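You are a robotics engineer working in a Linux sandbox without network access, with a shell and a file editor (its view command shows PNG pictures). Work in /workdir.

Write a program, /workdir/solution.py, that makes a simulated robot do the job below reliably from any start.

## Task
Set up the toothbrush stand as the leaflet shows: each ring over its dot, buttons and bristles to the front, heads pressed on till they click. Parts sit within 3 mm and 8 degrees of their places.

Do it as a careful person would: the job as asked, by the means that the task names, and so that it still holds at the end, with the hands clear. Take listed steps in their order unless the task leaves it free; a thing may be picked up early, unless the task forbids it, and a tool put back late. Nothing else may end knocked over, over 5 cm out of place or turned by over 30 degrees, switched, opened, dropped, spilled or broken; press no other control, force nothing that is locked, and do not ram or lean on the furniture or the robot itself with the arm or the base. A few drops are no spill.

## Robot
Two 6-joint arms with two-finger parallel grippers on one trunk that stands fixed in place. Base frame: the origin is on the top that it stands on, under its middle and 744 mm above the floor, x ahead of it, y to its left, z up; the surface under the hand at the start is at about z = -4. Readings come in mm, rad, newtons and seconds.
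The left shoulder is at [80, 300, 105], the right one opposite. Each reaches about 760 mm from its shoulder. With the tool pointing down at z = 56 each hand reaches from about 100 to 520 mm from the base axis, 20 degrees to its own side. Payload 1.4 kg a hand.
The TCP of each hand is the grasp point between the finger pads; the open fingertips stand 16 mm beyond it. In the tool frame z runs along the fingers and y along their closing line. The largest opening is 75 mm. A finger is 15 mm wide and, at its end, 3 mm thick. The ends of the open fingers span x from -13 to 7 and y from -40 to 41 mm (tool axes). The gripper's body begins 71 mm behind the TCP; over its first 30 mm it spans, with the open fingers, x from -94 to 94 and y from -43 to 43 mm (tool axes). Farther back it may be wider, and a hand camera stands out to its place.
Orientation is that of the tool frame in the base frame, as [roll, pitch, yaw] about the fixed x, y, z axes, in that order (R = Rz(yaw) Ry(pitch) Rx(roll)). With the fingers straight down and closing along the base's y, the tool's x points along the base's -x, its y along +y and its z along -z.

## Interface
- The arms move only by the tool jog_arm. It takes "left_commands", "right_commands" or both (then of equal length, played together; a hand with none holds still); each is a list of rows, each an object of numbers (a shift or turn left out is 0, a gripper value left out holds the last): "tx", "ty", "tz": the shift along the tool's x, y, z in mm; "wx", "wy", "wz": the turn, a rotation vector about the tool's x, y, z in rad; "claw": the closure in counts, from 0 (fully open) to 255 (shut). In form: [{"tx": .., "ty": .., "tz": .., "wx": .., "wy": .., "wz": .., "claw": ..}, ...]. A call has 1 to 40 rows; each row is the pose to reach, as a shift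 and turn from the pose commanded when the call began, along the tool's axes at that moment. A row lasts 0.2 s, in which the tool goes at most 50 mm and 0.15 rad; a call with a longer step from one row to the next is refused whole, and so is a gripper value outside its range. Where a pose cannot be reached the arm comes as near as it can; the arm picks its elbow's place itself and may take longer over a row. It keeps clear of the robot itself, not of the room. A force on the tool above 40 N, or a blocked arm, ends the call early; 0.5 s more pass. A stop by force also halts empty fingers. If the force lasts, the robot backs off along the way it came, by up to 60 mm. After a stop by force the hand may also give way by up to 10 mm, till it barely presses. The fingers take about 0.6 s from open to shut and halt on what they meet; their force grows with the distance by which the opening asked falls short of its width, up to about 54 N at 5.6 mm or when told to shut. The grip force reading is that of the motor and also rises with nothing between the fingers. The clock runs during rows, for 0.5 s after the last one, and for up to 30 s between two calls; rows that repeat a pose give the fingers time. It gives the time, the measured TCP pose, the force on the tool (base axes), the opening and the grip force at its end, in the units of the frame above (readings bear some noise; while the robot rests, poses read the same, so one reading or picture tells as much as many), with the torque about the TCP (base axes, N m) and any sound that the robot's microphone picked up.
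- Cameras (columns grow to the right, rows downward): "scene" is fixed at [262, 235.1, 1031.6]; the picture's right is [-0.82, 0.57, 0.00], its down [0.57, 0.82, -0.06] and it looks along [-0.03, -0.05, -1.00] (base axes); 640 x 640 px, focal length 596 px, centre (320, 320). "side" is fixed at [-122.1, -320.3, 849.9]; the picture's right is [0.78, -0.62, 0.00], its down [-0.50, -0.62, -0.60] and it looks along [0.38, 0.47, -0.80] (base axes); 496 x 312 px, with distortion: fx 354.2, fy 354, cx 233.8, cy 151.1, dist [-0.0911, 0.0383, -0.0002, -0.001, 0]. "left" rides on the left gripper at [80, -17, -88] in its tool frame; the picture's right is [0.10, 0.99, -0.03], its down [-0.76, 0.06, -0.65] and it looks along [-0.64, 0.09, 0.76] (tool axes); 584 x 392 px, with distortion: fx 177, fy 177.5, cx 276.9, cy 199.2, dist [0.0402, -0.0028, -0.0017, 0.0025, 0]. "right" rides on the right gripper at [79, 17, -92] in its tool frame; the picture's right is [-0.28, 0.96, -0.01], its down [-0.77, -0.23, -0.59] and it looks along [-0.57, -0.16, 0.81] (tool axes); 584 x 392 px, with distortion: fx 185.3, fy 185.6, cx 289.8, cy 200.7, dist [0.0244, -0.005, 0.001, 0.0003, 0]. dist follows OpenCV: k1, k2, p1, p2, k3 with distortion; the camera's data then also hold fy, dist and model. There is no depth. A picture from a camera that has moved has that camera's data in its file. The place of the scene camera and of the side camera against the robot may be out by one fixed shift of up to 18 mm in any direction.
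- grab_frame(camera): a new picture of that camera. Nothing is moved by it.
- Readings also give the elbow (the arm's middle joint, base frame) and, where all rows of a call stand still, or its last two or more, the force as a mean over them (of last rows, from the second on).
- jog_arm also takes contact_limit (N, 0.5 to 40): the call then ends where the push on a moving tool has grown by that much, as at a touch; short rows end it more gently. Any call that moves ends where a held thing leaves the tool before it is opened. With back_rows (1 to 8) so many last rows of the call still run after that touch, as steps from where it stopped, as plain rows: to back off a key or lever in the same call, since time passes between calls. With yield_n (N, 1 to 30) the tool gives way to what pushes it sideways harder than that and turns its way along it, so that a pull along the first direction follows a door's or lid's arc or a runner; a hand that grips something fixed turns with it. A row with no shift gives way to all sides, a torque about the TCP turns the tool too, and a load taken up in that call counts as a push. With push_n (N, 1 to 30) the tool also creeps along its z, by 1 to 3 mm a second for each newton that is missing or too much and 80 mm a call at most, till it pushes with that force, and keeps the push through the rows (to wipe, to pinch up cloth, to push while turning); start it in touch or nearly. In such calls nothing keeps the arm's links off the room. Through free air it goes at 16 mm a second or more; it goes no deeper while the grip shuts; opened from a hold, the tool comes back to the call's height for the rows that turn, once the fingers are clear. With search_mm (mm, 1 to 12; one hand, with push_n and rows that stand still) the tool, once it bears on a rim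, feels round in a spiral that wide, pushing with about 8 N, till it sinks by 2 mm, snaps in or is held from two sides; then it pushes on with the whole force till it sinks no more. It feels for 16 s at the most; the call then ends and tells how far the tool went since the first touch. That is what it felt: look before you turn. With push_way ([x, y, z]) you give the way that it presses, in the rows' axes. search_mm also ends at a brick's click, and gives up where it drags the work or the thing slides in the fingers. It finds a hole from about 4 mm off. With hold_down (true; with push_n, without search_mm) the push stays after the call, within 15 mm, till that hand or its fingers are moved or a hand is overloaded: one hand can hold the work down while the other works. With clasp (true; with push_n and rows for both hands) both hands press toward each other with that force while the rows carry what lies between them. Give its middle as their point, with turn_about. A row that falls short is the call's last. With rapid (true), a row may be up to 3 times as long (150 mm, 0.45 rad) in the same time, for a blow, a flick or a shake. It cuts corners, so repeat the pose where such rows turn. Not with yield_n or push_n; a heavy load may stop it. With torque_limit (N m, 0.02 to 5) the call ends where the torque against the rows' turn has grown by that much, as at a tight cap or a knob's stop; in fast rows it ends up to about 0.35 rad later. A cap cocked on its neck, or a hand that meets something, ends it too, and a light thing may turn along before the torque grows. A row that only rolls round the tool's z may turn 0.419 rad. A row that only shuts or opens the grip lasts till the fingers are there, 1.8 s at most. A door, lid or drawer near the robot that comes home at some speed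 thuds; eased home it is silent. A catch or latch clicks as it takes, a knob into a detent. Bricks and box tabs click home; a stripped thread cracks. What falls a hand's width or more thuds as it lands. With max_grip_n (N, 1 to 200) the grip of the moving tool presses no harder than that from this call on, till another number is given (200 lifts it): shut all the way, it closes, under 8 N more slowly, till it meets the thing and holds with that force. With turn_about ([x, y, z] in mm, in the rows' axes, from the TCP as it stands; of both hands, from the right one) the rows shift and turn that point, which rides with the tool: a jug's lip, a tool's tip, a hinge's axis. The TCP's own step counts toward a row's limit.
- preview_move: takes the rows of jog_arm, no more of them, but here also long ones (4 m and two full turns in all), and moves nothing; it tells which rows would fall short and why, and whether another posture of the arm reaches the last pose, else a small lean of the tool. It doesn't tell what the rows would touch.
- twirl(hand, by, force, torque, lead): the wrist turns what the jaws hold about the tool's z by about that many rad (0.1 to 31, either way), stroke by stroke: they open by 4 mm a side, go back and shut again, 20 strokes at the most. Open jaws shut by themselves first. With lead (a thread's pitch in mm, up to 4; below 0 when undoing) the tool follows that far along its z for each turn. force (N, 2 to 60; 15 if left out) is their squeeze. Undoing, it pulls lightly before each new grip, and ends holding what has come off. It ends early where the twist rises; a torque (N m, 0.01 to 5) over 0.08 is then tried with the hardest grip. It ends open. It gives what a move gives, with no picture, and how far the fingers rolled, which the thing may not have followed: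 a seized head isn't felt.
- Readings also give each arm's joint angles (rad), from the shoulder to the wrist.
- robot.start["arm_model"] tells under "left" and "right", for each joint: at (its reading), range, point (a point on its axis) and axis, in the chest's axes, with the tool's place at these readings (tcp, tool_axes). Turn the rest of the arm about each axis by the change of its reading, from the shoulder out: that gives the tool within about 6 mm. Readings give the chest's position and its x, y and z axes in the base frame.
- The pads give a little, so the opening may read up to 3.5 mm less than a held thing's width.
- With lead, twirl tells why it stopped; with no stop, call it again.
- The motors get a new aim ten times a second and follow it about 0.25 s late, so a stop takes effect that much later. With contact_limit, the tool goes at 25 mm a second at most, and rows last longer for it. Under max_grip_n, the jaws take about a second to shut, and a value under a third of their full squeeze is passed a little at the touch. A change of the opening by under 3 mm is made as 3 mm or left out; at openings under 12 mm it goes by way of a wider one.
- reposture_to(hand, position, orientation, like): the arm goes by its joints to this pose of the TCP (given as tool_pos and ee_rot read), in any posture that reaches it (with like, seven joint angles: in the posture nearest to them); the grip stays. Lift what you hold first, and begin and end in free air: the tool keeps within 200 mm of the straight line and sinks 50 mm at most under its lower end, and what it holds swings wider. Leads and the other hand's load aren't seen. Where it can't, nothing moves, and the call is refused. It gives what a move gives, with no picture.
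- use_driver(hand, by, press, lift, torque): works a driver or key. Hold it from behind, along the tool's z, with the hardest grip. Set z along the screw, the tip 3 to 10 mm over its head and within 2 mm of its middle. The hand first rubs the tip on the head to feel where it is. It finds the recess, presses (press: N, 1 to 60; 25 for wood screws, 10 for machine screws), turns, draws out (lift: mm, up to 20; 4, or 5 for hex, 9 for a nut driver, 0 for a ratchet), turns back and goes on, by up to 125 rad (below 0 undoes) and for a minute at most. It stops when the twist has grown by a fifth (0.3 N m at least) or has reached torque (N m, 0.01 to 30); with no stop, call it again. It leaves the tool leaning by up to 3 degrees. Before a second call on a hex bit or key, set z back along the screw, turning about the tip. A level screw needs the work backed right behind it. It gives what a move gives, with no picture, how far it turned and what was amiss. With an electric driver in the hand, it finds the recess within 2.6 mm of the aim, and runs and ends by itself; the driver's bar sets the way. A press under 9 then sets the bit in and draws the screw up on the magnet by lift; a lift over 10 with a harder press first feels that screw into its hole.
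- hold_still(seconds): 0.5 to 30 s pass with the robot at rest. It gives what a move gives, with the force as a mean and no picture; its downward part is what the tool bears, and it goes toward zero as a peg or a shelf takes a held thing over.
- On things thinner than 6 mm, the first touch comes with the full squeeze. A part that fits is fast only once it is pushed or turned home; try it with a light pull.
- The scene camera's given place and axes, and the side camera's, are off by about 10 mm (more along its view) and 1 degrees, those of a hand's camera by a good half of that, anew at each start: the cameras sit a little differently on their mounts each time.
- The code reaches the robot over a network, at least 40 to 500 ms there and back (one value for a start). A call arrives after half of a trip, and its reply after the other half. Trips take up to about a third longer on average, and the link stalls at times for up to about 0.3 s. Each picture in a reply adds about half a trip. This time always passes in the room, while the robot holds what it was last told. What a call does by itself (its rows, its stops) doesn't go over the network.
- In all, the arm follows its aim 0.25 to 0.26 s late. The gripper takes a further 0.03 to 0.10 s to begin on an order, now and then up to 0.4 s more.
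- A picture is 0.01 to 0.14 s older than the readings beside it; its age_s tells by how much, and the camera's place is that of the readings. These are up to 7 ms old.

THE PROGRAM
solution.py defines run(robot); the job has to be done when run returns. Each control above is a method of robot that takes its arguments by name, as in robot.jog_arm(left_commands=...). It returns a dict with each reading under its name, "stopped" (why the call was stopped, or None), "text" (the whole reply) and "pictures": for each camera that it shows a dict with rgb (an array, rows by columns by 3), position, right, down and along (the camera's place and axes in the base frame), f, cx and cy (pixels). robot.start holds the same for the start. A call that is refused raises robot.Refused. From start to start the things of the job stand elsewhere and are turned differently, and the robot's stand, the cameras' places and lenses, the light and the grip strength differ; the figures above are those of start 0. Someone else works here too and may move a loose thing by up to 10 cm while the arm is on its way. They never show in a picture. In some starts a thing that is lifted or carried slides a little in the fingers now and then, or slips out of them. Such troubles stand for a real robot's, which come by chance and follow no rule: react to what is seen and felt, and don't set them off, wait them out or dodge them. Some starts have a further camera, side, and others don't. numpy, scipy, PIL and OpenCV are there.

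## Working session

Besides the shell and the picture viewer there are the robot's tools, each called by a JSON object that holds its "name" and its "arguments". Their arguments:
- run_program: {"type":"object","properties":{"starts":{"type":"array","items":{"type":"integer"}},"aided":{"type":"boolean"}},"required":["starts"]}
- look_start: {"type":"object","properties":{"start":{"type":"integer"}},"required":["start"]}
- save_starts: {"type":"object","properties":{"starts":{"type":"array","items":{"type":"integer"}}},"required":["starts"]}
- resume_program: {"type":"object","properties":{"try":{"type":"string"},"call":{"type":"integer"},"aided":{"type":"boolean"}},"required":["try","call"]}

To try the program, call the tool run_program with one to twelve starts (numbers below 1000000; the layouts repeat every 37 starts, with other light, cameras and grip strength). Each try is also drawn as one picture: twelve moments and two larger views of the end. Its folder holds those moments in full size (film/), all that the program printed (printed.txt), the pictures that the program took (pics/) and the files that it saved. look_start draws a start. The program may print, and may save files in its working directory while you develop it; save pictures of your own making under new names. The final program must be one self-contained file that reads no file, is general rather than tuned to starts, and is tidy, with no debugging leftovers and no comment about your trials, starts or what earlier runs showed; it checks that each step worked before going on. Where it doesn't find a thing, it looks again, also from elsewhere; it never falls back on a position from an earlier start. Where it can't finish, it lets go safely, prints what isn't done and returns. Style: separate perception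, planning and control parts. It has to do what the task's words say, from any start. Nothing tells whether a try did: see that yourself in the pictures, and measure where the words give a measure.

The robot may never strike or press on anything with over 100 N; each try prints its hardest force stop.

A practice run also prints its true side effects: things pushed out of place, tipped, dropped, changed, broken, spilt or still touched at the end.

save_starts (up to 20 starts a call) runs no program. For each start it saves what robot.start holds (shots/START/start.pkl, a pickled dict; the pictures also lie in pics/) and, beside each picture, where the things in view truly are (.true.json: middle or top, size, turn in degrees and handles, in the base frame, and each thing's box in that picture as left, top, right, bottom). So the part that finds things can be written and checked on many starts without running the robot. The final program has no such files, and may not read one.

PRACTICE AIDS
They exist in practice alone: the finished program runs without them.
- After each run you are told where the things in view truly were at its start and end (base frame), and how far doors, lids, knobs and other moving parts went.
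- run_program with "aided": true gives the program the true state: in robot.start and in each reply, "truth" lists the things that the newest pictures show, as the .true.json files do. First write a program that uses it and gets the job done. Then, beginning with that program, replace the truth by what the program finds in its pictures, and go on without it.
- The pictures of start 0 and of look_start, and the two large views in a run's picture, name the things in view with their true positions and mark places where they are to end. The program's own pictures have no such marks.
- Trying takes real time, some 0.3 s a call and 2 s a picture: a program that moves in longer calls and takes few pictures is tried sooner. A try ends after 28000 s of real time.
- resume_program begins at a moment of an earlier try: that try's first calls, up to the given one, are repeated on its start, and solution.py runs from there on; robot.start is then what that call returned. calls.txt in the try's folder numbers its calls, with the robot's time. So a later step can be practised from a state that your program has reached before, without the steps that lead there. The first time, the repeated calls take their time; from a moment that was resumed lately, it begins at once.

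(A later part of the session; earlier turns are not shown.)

View /workdir/pics/a.png

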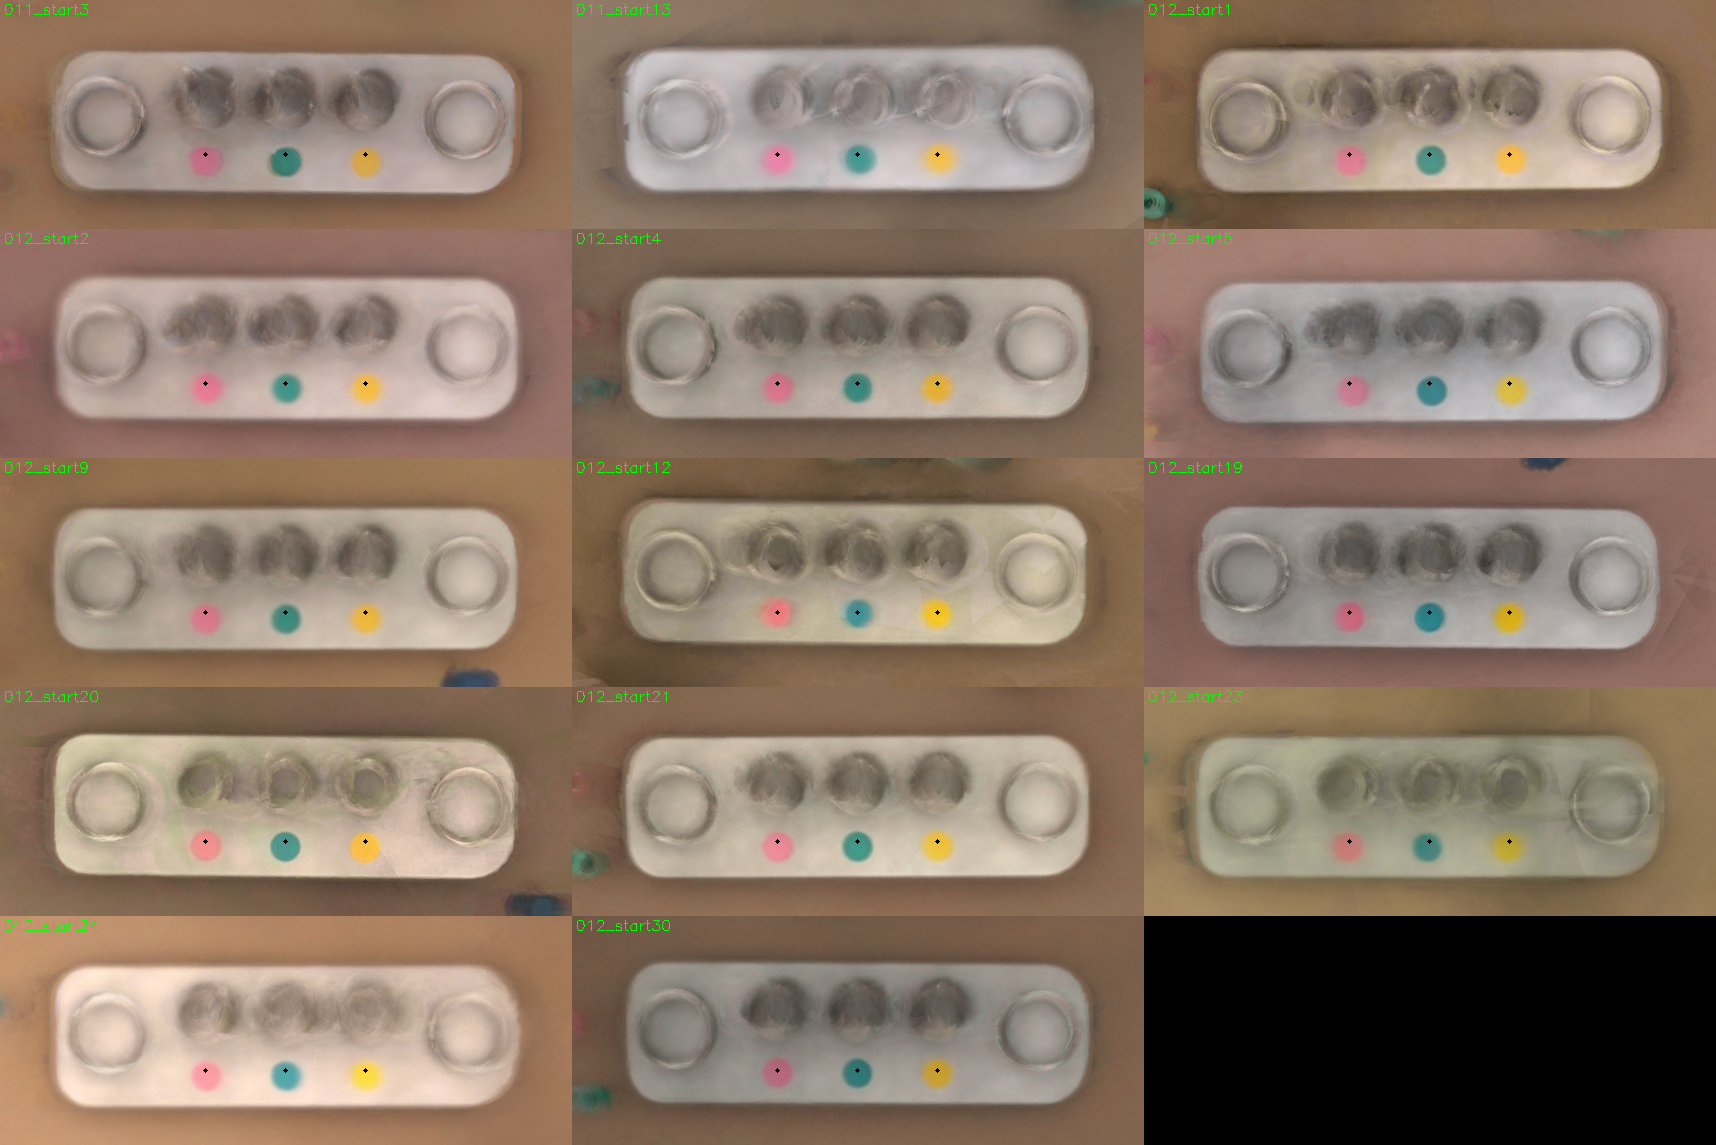

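```bash
cd /workdir && ls -la . src dev runs
```

```text
.:
total 40
drwxr-xr-x  8 agent agent 4096 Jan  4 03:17 .
drwxr-xr-x 22 root  root  4096 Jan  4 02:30 ..
drwxr-xr-x  4 agent agent 4096 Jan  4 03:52 dev
drwxr-xr-x  2 agent agent 4096 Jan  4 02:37 pics
drwxr-xr-x 26 agent agent 4096 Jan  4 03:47 runs
drwxr-xr-x 41 agent agent 4096 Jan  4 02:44 shots
-rw-r--r--  1 agent agent 1761 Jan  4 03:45 solution.py
drwxr-xr-x  2 agent agent 4096 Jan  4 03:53 src
drwxr-xr-x  3 agent agent 4096 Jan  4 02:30 start0

dev:
total 3160
drwxr-xr-x 4 agent agent    4096 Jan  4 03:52 .
drwxr-xr-x 8 agent agent    4096 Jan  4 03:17 ..
drwxr-xr-x 2 agent agent    4096 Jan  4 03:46 __pycache__
-rw-r--r-- 1 agent agent    4472 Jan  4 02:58 ba.py
-rw-r--r-- 1 agent agent 1312950 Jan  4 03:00 ba_005_start0.pkl
-rw-r--r-- 1 agent agent 1407467 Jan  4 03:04 ba_005_start2.pkl
drwxr-xr-x 2 agent agent    4096 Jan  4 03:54 cache
-rw-r--r-- 1 agent agent   56191 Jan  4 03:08 cal_005_start0.pkl
-rw-r--r-- 1 agent agent   57391 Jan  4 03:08 cal_005_start2.pkl
-rw-r--r-- 1 agent agent    1761 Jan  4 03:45 collect.py
-rw-r--r-- 1 agent agent  250769 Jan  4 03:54 cols.pkl
-rw-r--r-- 1 agent agent    1240 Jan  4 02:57 common.py
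-rw-r--r-- 1 agent agent    2463 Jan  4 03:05 fiterr.py
-rw-r--r-- 1 agent agent    1286 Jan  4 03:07 geo0.py
-rw-r--r-- 1 agent agent    4522 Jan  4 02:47 kin.py
-rw-r--r-- 1 agent agent    6924 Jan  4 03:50 lib.py
-rw-r--r-- 1 agent agent     412 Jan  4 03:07 t1.py
-rw-r--r-- 1 agent agent     710 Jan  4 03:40 t10.py
-rw-r--r-- 1 agent agent     897 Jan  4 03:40 t11.py
-rw-r--r-- 1 agent agent    1436 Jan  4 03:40 t12.py
-rw-r--r-- 1 agent agent    3158 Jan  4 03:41 t13.py
-rw-r--r-- 1 agent agent    1178 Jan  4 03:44 t14.py
-rw-r--r-- 1 agent agent     991 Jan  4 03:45 t15.py
-rw-r--r-- 1 agent agent     364 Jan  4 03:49 t16.py
-rw-r--r-- 1 agent agent     448 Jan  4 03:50 t17.py
-rw-r--r-- 1 agent agent    1947 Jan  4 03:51 t18.py
-rw-r--r-- 1 agent agent     757 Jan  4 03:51 t19.py
-rw-r--r-- 1 agent agent    1544 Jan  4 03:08 t2.py
-rw-r--r-- 1 agent agent     603 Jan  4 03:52 t20.py
-rw-r--r-- 1 agent agent     954 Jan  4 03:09 t3.py
-rw-r--r-- 1 agent agent     729 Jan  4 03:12 t4.py
-rw-r--r-- 1 agent agent    1170 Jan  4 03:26 t5.py
-rw-r--r-- 1 agent agent     482 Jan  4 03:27 t6.py
-rw-r--r-- 1 agent agent     189 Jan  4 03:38 t7.py
-rw-r--r-- 1 agent agent     404 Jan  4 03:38 t8.py
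-rw-r--r-- 1 agent agent    1063 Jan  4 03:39 t9.py

runs:
total 104
drwxr-xr-x 26 agent agent 4096 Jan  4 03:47 .
drwxr-xr-x  8 agent agent 4096 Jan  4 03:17 ..
drwxr-xr-x  4 agent agent 4096 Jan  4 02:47 003_start0
drwxr-xr-x  4 agent agent 4096 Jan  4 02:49 004_start0
drwxr-xr-x  4 agent agent 4096 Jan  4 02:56 005_start0
drwxr-xr-x  4 agent agent 4096 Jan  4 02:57 005_start2
drwxr-xr-x  4 agent agent 4096 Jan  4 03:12 006_start0
drwxr-xr-x  4 agent agent 4096 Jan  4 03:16 007_start0
drwxr-xr-x  4 agent agent 4096 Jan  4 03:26 008_start0
drwxr-xr-x  3 agent agent 4096 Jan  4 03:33 009_start0
drwxr-xr-x  4 agent agent 4096 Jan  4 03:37 010_start0
drwxr-xr-x  4 agent agent 4096 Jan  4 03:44 011_start1
drwxr-xr-x  4 agent agent 4096 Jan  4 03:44 011_start13
drwxr-xr-x  4 agent agent 4096 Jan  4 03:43 011_start3
drwxr-xr-x  4 agent agent 4096 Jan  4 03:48 012_start1
drwxr-xr-x  4 agent agent 4096 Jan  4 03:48 012_start12
drwxr-xr-x  4 agent agent 4096 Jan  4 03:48 012_start19
drwxr-xr-x  4 agent agent 4096 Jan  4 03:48 012_start2
drwxr-xr-x  4 agent agent 4096 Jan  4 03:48 012_start20
drwxr-xr-x  4 agent agent 4096 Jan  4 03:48 012_start21
drwxr-xr-x  4 agent agent 4096 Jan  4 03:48 012_start23
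drwxr-xr-x  4 agent agent 4096 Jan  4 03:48 012_start24
drwxr-xr-x  4 agent agent 4096 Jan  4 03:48 012_start30
drwxr-xr-x  4 agent agent 4096 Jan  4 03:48 012_start4
drwxr-xr-x  4 agent agent 4096 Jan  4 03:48 012_start5
drwxr-xr-x  4 agent agent 4096 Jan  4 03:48 012_start9

src:
total 48
drwxr-xr-x 2 agent agent  4096 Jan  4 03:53 .
drwxr-xr-x 8 agent agent  4096 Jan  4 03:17 ..
-rw-r--r-- 1 agent agent  7315 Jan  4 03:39 00_base.py
-rw-r--r-- 1 agent agent  2594 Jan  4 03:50 10_robot_shape.py
-rw-r--r-- 1 agent agent 13013 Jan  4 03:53 20_camera.py
-rw-r--r-- 1 agent agent  1512 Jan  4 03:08 22_edges.py
-rw-r--r-- 1 agent agent  6846 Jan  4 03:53 50_arm.py
```

```bash
cd /workdir && cat src/00_base.py src/10_robot_shape.py
```

```text
"""Sets up the toothbrush stand: handles, rings, heads, covers and cups, in the leaflet's order.

Lengths are in mm and angles in rad. A pose is a 4x4 matrix in the base frame.
"""
import itertools
from dataclasses import dataclass, field

import cv2
import numpy as np
from scipy import ndimage
from scipy.linalg import block_diag
from scipy.sparse import coo_matrix
from scipy.sparse.csgraph import connected_components
from scipy.spatial import ConvexHull
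from scipy.spatial.transform import Rotation

HANDS = ("left", "right")
UP = np.array([0.0, 0.0, 1.0])


class Trouble(Exception):
    """A step did not work out."""


# ======================================================================================
# Geometry
# ======================================================================================

def axis_turn(axis, angle):
    """Rotation matrices about a coordinate axis; the angle may be an array."""
    angle = np.asarray(angle, float)
    i, j = (axis + 1) % 3, (axis + 2) % 3
    out = np.zeros(angle.shape + (3, 3))
    out[..., axis, axis] = 1
    out[..., i, i] = out[..., j, j] = np.cos(angle)
    out[..., j, i] = np.sin(angle)
    out[..., i, j] = -np.sin(angle)
    return out


def rot_x(angle):
    return axis_turn(0, angle)


def rot_y(angle):
    return axis_turn(1, angle)


def rot_z(angle):
    return axis_turn(2, angle)


def rot_exp(vector):
    return Rotation.from_rotvec(np.array(vector, float)).as_matrix()


def rot_log(matrix):
    return Rotation.from_matrix(matrix).as_rotvec()


def make_pose(rotation=np.eye(3), position=(0, 0, 0)):
    rotation, position = np.asarray(rotation), np.asarray(position, float)
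    out = np.zeros(np.broadcast_shapes(rotation.shape[:-2], position.shape[:-1]) + (4, 4))
    out[..., :3, :3], out[..., :3, 3], out[..., 3, 3] = rotation, position, 1
    return out


def invert(pose):
    return np.linalg.inv(pose)


def apply(pose, points):
    return np.asarray(points, float) @ pose[:3, :3].T + pose[:3, 3]


def unapply(pose, points):
    return (np.asarray(points, float) - pose[:3, 3]) @ pose[:3, :3]


def shifted(pose, shift):
    return make_pose(pose[..., :3, :3], pose[..., :3, 3] + shift)


def turned_about(point, vector):
    """The motion that turns by a rotation vector about a point."""
    rotation = rot_exp(vector)
    return make_pose(rotation, point - rotation @ point)


def blend(first, second, shares):
    """Poses on the straight way between two poses."""
    shares = np.asarray(shares, float)[:, None]
    turn = rot_log(first[:3, :3].T @ second[:3, :3])
    return make_pose(first[:3, :3] @ rot_exp(shares * turn),
                     first[:3, 3] + shares * (second[:3, 3] - first[:3, 3]))


def norm(vectors):
    return np.linalg.norm(vectors, axis=-1)


def unit(vectors):
    return vectors / np.maximum(norm(vectors), 1e-9)[..., None]


def wrap(angle):
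    return (angle + np.pi) % (2 * np.pi) - np.pi


def heading(vector):
    return np.arctan2(vector[..., 1], vector[..., 0])


def swing(source, target):
    """The shortest rotation vector that takes one direction to another."""
    cross = np.cross(source, target)
    return unit(cross) * np.arctan2(norm(cross), np.dot(source, target))


def circle(radius, height, angles):
    return np.stack(np.broadcast_arrays(radius * np.cos(angles), radius * np.sin(angles), height), -1)


def around(count):
    return (np.arange(count) + 0.5) * 2 * np.pi / count


class Kinematics:
    """One arm as its motors see it: base yaw, three pitch joints, wrist yaw and roll."""

    LINK_MASSES = (1.5, 1.0, 0.5, 1.0)

    def __init__(self, start, hand):
        model = start["arm_model"][hand]
        chest = np.array(start["chest position"])
        points, at = np.array(model["point"]) + chest, model["at"]
        forearm = points[4] - points[3]
        side_axis = np.array(model["axis"][5])
        wrist = points[5] + side_axis * ((points[6] - points[5]) @ side_axis)
        self.base = np.array([points[0, 0], points[0, 1], points[1, 2]])
        self.lengths = (norm((points[1] - points[0])[:2]), norm(points[3] - points[1]),
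                        norm(forearm), norm(wrist - points[4]))
        self.bend = at[1] + at[3] - np.arctan2(norm(forearm[:2]), forearm[2])
        self.tip = np.array(model["tool_axes"]) @ (np.array(model["tcp"]) + chest - wrist)
        ranges = np.array(model["range"])
        self.limits = np.array([sorted(ranges[0] * np.sign(model["axis"][0][2])), ranges[1], ranges[3],
                                ranges[4], ranges[5] - np.pi / 2, ranges[6]])

    def frames(self, q):
        """A point on each joint's axis, the axes and the tool's pose."""
        q = np.moveaxis(np.asarray(q, float), -1, 0)
        yaw = rot_z(q[0])
        shoulder = self.base + yaw[..., 0] * self.lengths[0]
        elbow = shoulder + (yaw @ rot_y(q[1]))[..., 2] * self.lengths[1]
        knuckle = elbow + (yaw @ rot_y(q[1] + q[2] - self.bend))[..., 2] * self.lengths[2]
        pitch = yaw @ rot_y(q[1] + q[2] + q[3])
        wrist = knuckle + pitch[..., 2] * self.lengths[3]
        tool = pitch @ rot_x(q[4]) @ rot_z(q[5])
        points = np.stack([np.broadcast_to(self.base, wrist.shape), shoulder, elbow, knuckle, wrist, wrist], -2)
        axes = np.stack([yaw[..., 2], yaw[..., 1], yaw[..., 1], yaw[..., 1], pitch[..., 0], tool[..., 2]], -2)
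        return points, axes, make_pose(tool, wrist + tool @ self.tip)

    def pose(self, q):
        return self.frames(q)[2]

    def solve(self, pose):
        """Joint angles for tool poses; NaN where they are out of reach."""
        offset, upper, fore, link = self.lengths
        wrist = pose[..., :3, 3] - pose[..., :3, :3] @ self.tip - self.base
        yaw = heading(wrist)
        local = rot_z(-yaw) @ pose[..., :3, :3]
        side = -np.arcsin(np.clip(local[..., 1, 2], -1, 1))
        pitch = np.arctan2(local[..., 0, 2], local[..., 2, 2]) % (2 * np.pi)
        roll = heading((rot_x(-side) @ rot_y(-pitch) @ local)[..., 0])
        out = norm(wrist[..., :2]) - offset - link * np.sin(pitch)
        up = wrist[..., 2] - link * np.cos(pitch)
        cosine = (out ** 2 + up ** 2 - upper ** 2 - fore ** 2) / (2 * upper * fore)
        fold = np.arccos(np.where(abs(cosine) < 1, cosine, np.nan))
        lift = np.arctan2(out, up) - np.arctan2(fore * np.sin(fold), upper + fore * cosine)
        return np.stack([yaw, lift, fold + self.bend, pitch - lift - fold - self.bend, side, roll], -1)

    def slack(self, q):
        """How far postures are from the nearest joint limit or from full stretch."""
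        room = np.minimum(q - self.limits[:, 0], self.limits[:, 1] - q).min(-1)
        return np.nan_to_num(np.minimum(room, q[..., 2] - self.bend - 0.25), nan=-1.0)

    def gravity(self, q):
        """Rough torques of the arm's own weight on its joints, in N m."""
        points, axes, tool = self.frames(q)
        centres = [(points[1] + points[2]) / 2, (points[2] + points[3]) / 2,
                   (points[3] + 3 * points[4]) / 4, points[4] + tool[:3, :3] @ [6, 0, 52]]
        torques = np.zeros(6)
        for last, mass, centre in zip((2, 3, 4, 6), self.LINK_MASSES, centres):
            moments = np.cross(centre - points[:last], -9.81e-3 * mass * UP)
            torques[:last] += (axes[:last] * moments).sum(1)
        return torques


class Hull:
    """A convex piece of the robot."""

    def __init__(self, corners):
        self.corners = np.array(corners, float)
        hull = ConvexHull(self.corners)
        self.planes = np.unique(hull.equations.round(6), axis=0)
        ends = self.corners[hull.simplices]
        self.rim = np.unique(np.linspace(ends, np.roll(ends, 1, 1), 5).reshape(-1, 3).round(3), axis=0)

    @classmethod
    def box(cls, xs, ys, zs):
        return cls(list(itertools.product(xs, ys, zs)))

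    @classmethod
    def loft(cls, *sections):
        """The hull of rectangles, each given by its x range, y range and z."""
        return cls([(x, y, z) for xs, ys, z in sections for x in xs for y in ys])

    def distance(self, points):
        return (points @ self.planes[:, :3].T + self.planes[:, 3]).max(-1)


class ArmShape:
    """The room that an arm takes up."""

    FINGER = (((-3, 5), 3, 16), ((-30, 6), 7.5, -9), ((-54, 6), 17, -30), ((-96, 6), 26, -48), ((-96, 6), 27, -66))
    PALM = (Hull.box((-96, 8), (-44, 44), (-95, -63)), Hull.box((-76, -12), (-32, 32), (-200, -92)))
    LINK_WIDTHS = ((36, 44), (34, 36), (34, 36))

    def __init__(self, kinematics, mount):
        self.kinematics = kinematics
        self.fingers = [(side, Hull.loft(*[(xs, (0, side * thick), z) for xs, thick, z in sections]))
                        for side in (-1, 1) for sections in (self.FINGER[:2], self.FINGER[1:3], self.FINGER[2:])]
        housing = apply(mount, Hull.box((-15, 15), (-12, 22), (-34, 0)).corners)
        strut = Hull.box((-7, 7), (-7, 7), (-7, 7)).corners
        self.camera = (Hull(housing), Hull(np.vstack([strut + housing.mean(0), strut + [-15, 0, -125]])))
        self.links = [Hull.box((-thick, thick), (-wide, wide), (-thick, length + thick))
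                      for (thick, wide), length in zip(self.LINK_WIDTHS, kinematics.lengths[1:])]

    def hand(self, tool, opening):
        """The gripper's hulls, each with its pose."""
        return ([(hull, tool @ make_pose(position=(0, side * opening / 2, 0))) for side, hull in self.fingers]
                + [(hull, tool) for hull in self.PALM])

    def whole(self, joints, tool, opening):
        points, axes, _ = self.kinematics.frames(joints)
        pieces = self.hand(tool, opening) + [(hull, tool) for hull in self.camera]
        for k, hull in enumerate(self.links, 1):
            along, across = unit(points[..., k + 1, :] - points[..., k, :]), axes[..., k, :]
            pieces.append((hull, make_pose(np.stack([np.cross(across, along), across, along], -1), points[..., k, :])))
        return pieces
```

```bash
cd /workdir && cat src/20_camera.py src/22_edges.py
```

```text
# ======================================================================================
# Perception: cameras and their calibration
# ======================================================================================

class View:
    """A picture with the lens and the pose of the camera that took it."""

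    def __init__(self, name, picture):
        self.name = name
        self.rgb = np.ascontiguousarray(picture["rgb"], dtype=np.uint8)
        self.focal = np.array([picture["f"], picture.get("fy", picture["f"])], float)
        self.centre = np.array([picture["cx"], picture["cy"]], float) - 0.5
        self.distortion = np.array(picture.get("dist", np.zeros(5)), float)
        axes = np.array([picture["right"], picture["down"], picture["along"]]).T
        self.pose = make_pose(Rotation.from_matrix(axes).as_matrix(), picture["position"])
        self.size = np.array(self.rgb.shape[1::-1])
        self.blocked = np.zeros(self.rgb.shape[:2], bool)
        self.posture = None
        self.tool = None

    @property
    def eye(self):
        return self.pose[:3, 3]

    def project(self, points):
        local = unapply(self.pose, points)
        flat = local[..., :2] / np.maximum(local[..., 2:], 1e-3)
        widest = 0.65 * norm(self.size / self.focal)
        flat = flat * np.minimum(1, widest / np.maximum(norm(flat), 1e-9))[..., None]
        x, y = flat[..., 0], flat[..., 1]
        k1, k2, p1, p2, k3 = self.distortion
        r = x * x + y * y
        gain = 1 + r * (k1 + r * (k2 + r * k3))
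        bent = np.stack([x * gain + 2 * p1 * x * y + p2 * (r + 2 * x * x),
                         y * gain + p1 * (r + 2 * y * y) + 2 * p2 * x * y], -1)
        return bent * self.focal + self.centre

    def straighten(self, pixels):
        """Pixels as coordinates on the undistorted plane at unit depth."""
        bent = (np.asarray(pixels, float).reshape(-1, 1, 2) - self.centre) / self.focal
        stop = (cv2.TERM_CRITERIA_COUNT, 20, 0)
        return cv2.undistortPointsIter(bent, np.eye(3), self.distortion, None, None, stop)[:, 0]

    def rays(self, pixels):
        flat = self.straighten(pixels)
        return unit(np.c_[flat, np.ones(len(flat))]) @ self.pose[:3, :3].T

    def on_level(self, pixels, height):
        rays = self.rays(pixels)
        return self.eye + rays * ((height - self.eye[2]) / np.minimum(rays[:, 2:], -1e-3))

    def shows(self, pixels, margin=2):
        """Which pixels lie inside the picture and clear of the robot."""
        inside = ((pixels >= margin) & (pixels <= self.size - 1 - margin)).all(-1)
        return inside & ~self.lookup(self.blocked, pixels)

    def lookup(self, image, pixels):
        index = np.clip(np.rint(pixels), 0, self.size - 1).astype(int)
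        return image[index[..., 1], index[..., 0]]

    def colours(self, pixels):
        """Colours between pixels, for a two-dimensional array of places."""
        pixels = pixels.astype(np.float32)
        return cv2.remap(self.rgb.astype(np.float32), pixels[..., 0], pixels[..., 1], cv2.INTER_CUBIC,
                         borderMode=cv2.BORDER_REPLICATE)

    def outline_mask(self, clouds):
        """The pixels inside the convex outline of any of some clouds of points."""
        mask = np.zeros(self.rgb.shape[:2], np.uint8)
        for points in clouds:
            ahead = points[unapply(self.pose, points)[:, 2] > 8]
            if len(ahead) > 2:
                cv2.fillConvexPoly(mask, cv2.convexHull(np.rint(self.project(ahead)).astype(np.int32)), 1)
        return mask > 0

    def pixel_size(self, point):
        return max(unapply(self.pose, point)[2], 20.0) / self.focal[0]


@dataclass
class Posture:
    """Joint readings, and how far the commands pull ahead of them."""
    joints: np.ndarray
    pull: np.ndarray


class ArmCalibration:
    """Where an arm's fingers and camera truly are for given joint readings.

    The values are the joints' offsets, their sag per N m, their backlash, the error of the
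    camera's mount and that of the arm's foot. Readings are taken to be about right in the home pose.
    """

    EXPECTED = np.r_[np.zeros(6), 1e-3 * np.array([0, 1.0, 1.4, 4, 15, 0, -2.7, -0.6, -0.5, -0.5, -1.1, -1.2]),
                     np.zeros(12)]
    SPREAD = np.r_[1e-3 * np.array([7, 9, 11, 40, 35, 50, 0.01, 0.4, 1, 3, 6, 1, 0.7, 0.3, 0.3, 0.4, 0.6, 0.5]),
                   6, 6, 11, 0.012, 0.012, 0.012, 2, 2, 1.5, 0.001, 0.001, 0.001]
    SCATTER = 1e-3 * np.array([1.2, 0.6, 0.7, 1.2, 1.2, 1.2])
    HOME = (338, 0, 18)
    REST_PULL = 1e-3 * np.array([0, -1, 1, -2, 0, 0])

    def __init__(self, kinematics, mount):
        self.kinematics = kinematics
        self.stated_mount = mount
        self.values = self.EXPECTED.copy()
        self.home = kinematics.solve(make_pose(rot_y(np.pi), kinematics.base + self.HOME))
        points, axes, tool = kinematics.frames(self.home)
        self.home_slopes = np.cross(axes, tool[:3, 3] - points).T

    @property
    def mount(self):
        return self.stated_mount @ make_pose(rot_exp(self.values[21:24]), self.values[18:21])

    @property
    def foot(self):
        read, true = self.kinematics.pose([self.home, self.home + self.values[:6]])[:, :3, 3]
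        return shifted(turned_about(self.kinematics.base, self.values[27:30]), self.values[24:27] + read - true)

    def joint_terms(self, posture):
        side = np.clip((posture.pull - self.REST_PULL) / 0.004, -1, 1)
        return np.hstack([np.eye(6), np.diag(self.kinematics.gravity(posture.joints)), np.diag(side)])

    def true_joints(self, posture):
        return posture.joints + self.joint_terms(posture) @ self.values[:18]

    def tool_at(self, joints):
        return self.foot @ self.kinematics.pose(joints)

    def joints_for(self, tool):
        return self.kinematics.solve(invert(self.foot) @ tool)

    def camera_with_slopes(self, posture, scatter):
        """The camera's pose, and its shift and turn per calibration value and per joint."""
        points, axes, flange = self.kinematics.frames(self.true_joints(posture) + scatter)
        camera = self.foot @ flange @ self.mount
        eye, rotation = camera[:3, 3], camera[:3, :3]
        by_joint = np.vstack([np.cross(axes, eye - points).T, axes.T])
        by_foot = np.eye(6)
        by_foot[:3, 3:] = np.cross(np.eye(3), eye - self.kinematics.base).T
        by_value = np.hstack([by_joint @ self.joint_terms(posture), np.kron(np.eye(2), rotation), by_foot])
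        by_value[:3, :6] -= self.home_slopes
        return camera, by_value, by_joint


def match_features(views):
    """Picture features, as rows of view index and undistorted place, and pairs that look alike."""
    sift = cv2.SIFT_create(nfeatures=900, contrastThreshold=0.02, enable_precise_upscale=True)
    features, looks = [], []
    for index, view in enumerate(views):
        free = cv2.erode((~view.blocked).astype(np.uint8), np.ones((11, 11)))
        keys, look = sift.detectAndCompute(cv2.cvtColor(view.rgb, cv2.COLOR_RGB2GRAY), free)
        if len(keys) > 10:
            features.append(np.c_[np.full(len(keys), index), view.straighten([key.pt for key in keys])])
            looks.append(np.sqrt(look / look.sum(1, keepdims=True)))
    firsts = np.cumsum([0] + [len(look) for look in looks])
    pairs = []
    for i, j in itertools.combinations(range(len(looks)), 2):
        likeness = looks[i] @ looks[j].T
        rows, best = np.arange(len(likeness)), likeness.argmax(1)
        top = likeness[rows, best]
        mutual = top >= likeness.max(0)[best]
        likeness[rows, best] = 0
        good = mutual & (1 - top < 0.45 * (1 - likeness.max(1)))
        pairs.append(np.c_[rows[good] + firsts[i], best[good] + firsts[j]])
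    return np.vstack(features), np.vstack(pairs)


def link_tracks(views, features, pairs, tolerance):
    """Landmarks from those pairs whose rays meet; returns sightings, their landmarks and the places."""
    owner = features[:, 0].astype(int)
    poses = np.array([view.pose for view in views])[owner]
    eyes = poses[:, :3, 3]
    rays = unit(np.einsum("nij,nj->ni", poses[:, :3, :3], np.c_[features[:, 1:], np.ones(len(owner))]))
    a, b = pairs.T
    baseline = unit(eyes[b] - eyes[a])
    miss = abs((unit(np.cross(baseline, rays[a])) * rays[b]).sum(1))
    converge = ((rays[a] - rays[b]) * baseline).sum(1) > -tolerance
    a, b = pairs[(miss < tolerance) & converge].T
    count, track = connected_components(coo_matrix((np.ones(len(a)), (a, b)), (len(owner),) * 2), False)
    across = np.eye(3) - rays[:, :, None] * rays[:, None, :]
    normal, right = np.zeros((count, 3, 3)), np.zeros((count, 3))
    np.add.at(normal, track, across)
    np.add.at(right, track, np.einsum("nij,nj->ni", across, eyes))
    places = np.linalg.solve(normal + 1e-9 * np.eye(3), right[..., None])[..., 0]
    sizes = np.bincount(track)
    agrees = norm(unit(places[track] - eyes) - rays) < 2 * tolerance
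    sound = (np.bincount(track, agrees) >= np.maximum(3, 0.7 * sizes))
    sound &= np.linalg.eigvalsh(normal)[:, 0] > 0.003 * sizes
    keep = sound[track] & agrees & (norm(places[track] - eyes) > 60)
    used, track = np.unique(track[keep], return_inverse=True)
    return features[keep], track, places[used]


def adjust_bundle(views, calibrations, sightings, track, places, scatter, first_width):
    """Fits calibration values, each picture's joint scatter and the landmarks to the sightings."""
    owner, count, marks = sightings[:, 0].astype(int), len(views), len(places)
    size = len(ArmCalibration.EXPECTED)
    focal = np.array([view.focal[0] for view in views])[owner, None]
    prior = 1 / np.r_[np.tile(ArmCalibration.SPREAD, 2), np.tile(ArmCalibration.SCATTER, count)] ** 2
    for width in np.maximum(first_width * 0.7 ** np.arange(14), 0.5):
        chain = np.zeros((6 * count, len(prior)))
        for i, view in enumerate(views):
            view.pose, by_value, by_joint = calibrations[view.name].camera_with_slopes(view.posture, scatter[i])
            first = size * HANDS.index(view.name)
            chain[6 * i:6 * i + 6, first:first + size] = by_value
            chain[6 * i:6 * i + 6, 2 * size + 6 * i:2 * size + 6 * i + 6] = by_joint
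        poses = np.array([view.pose for view in views])[owner]
        offsets = places[track] - poses[:, :3, 3]
        local = np.einsum("nji,nj->ni", poses[:, :3, :3], offsets)
        depth = np.maximum(local[:, 2:], 20)
        errors = (local[:, :2] / depth - sightings[:, 1:]) * focal
        weights = 1 / (1 + (norm(errors) / width) ** 2) / max(width, 0.6) ** 2
        lens = np.concatenate([np.broadcast_to(np.eye(2), (len(local), 2, 2)), -(local[:, :2] / depth)[..., None]], 2)
        by_place = (lens * (focal / depth)[..., None]) @ poses[:, :3, :3].transpose(0, 2, 1)
        slopes = np.concatenate([-by_place, np.cross(by_place, offsets[:, None]), by_place], 2)
        blocks = slopes.transpose(0, 2, 1) @ slopes * weights[:, None, None]
        pulls = np.einsum("nki,nk,n->ni", slopes, errors, weights)
        own, mixed = np.zeros((count, 6, 6)), np.zeros((count, marks, 6, 3))
        mark_blocks = np.tile(1e-5 * np.eye(3), (marks, 1, 1))
        view_pull, mark_pull = np.zeros((count, 6)), np.zeros((marks, 3))
        np.add.at(own, owner, blocks[:, :6, :6])
        np.add.at(mixed, (owner, track), blocks[:, :6, 6:])
        np.add.at(mark_blocks, track, blocks[:, 6:, 6:])
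        np.add.at(view_pull, owner, pulls[:, :6])
        np.add.at(mark_pull, track, pulls[:, 6:])
        mark_inverse = np.linalg.inv(mark_blocks)
        scaled = (mixed @ mark_inverse).transpose(0, 2, 1, 3).reshape(6 * count, -1)
        mixed = mixed.transpose(0, 2, 1, 3).reshape(6 * count, -1)
        reduced = block_diag(*own) - scaled @ mixed.T
        strain = np.concatenate([calibrations[hand].values - ArmCalibration.EXPECTED for hand in HANDS]
                                + [scatter.ravel()])
        step = -np.linalg.solve(chain.T @ reduced @ chain + np.diag(prior),
                                chain.T @ (view_pull.ravel() - scaled @ mark_pull.ravel()) + prior * strain)
        mark_pull += (mixed.T @ (chain @ step)).reshape(-1, 3)
        places -= np.einsum("nij,nj->ni", mark_inverse, mark_pull)
        for k, hand in enumerate(HANDS):
            calibrations[hand].values += step[k * size:(k + 1) * size]
        scatter += step[2 * size:].reshape(-1, 6)
    return norm(errors)


def calibrate_arms(views, calibrations):
    """Calibrates both arms from hand pictures of the still scene; returns the sound landmarks."""
    features, pairs = match_features(views)
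    scatter = np.zeros((len(views), 6))
    for tolerance, width in ((0.07, 10.0), (0.012, 2.0), (0.006, 0.5)):
        sightings, track, places = link_tracks(views, features, pairs, tolerance)
        errors = adjust_bundle(views, calibrations, sightings, track, places, scatter, width)
    debug("calibration", len(places), len(errors), np.median(errors), scatter.std(0) * 1e3)
    return places[np.bincount(track, errors < 0.8) >= 4]


# ======================================================================================
# Perception: fitting outlines to the edges in pictures
# ======================================================================================

def find_edges(view, points, tangents, reach):
    """Looks across projected outline points for the nearest strong edge.

    Returns the edges' pixels, the directions of the search and a weight for each.
    """
    pixels = view.project(points)
    along = unit(view.project(points + 0.1 * tangents) - pixels)
    across = along[:, ::-1] * [1, -1]
    steps = np.arange(-np.ceil(2 * reach) - 2, np.ceil(2 * reach) + 3) / 2
    line = pixels[:, None] + steps[:, None] * across[:, None]
    strips = view.colours(np.hstack([line + side * along[:, None] for side in (-0.8, 0, 0.8)]))
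    profile = strips.reshape(len(points), 3, len(steps), 3).mean(1)
    slope = norm(profile[:, 2:] - profile[:, :-2])
    before, here, after, steps = slope[:, :-2], slope[:, 1:-1], slope[:, 2:], steps[2:-2]
    score = np.sqrt(here) * ((here >= before) & (here > after)) * np.exp(-0.5 * (steps / reach) ** 2)
    pick = np.arange(len(points)), score.argmax(1)
    before, here, after = before[pick], here[pick], after[pick]
    offset = steps[pick[1]] + np.clip(0.25 * (after - before) / np.maximum(2 * here - before - after, 1e-6), -0.3, 0.3)
    weight = (score[pick] > 0) * view.shows(pixels) * np.clip((here - 4) / 14, 0, 1)
    return pixels + offset[:, None] * across, across, weight
```

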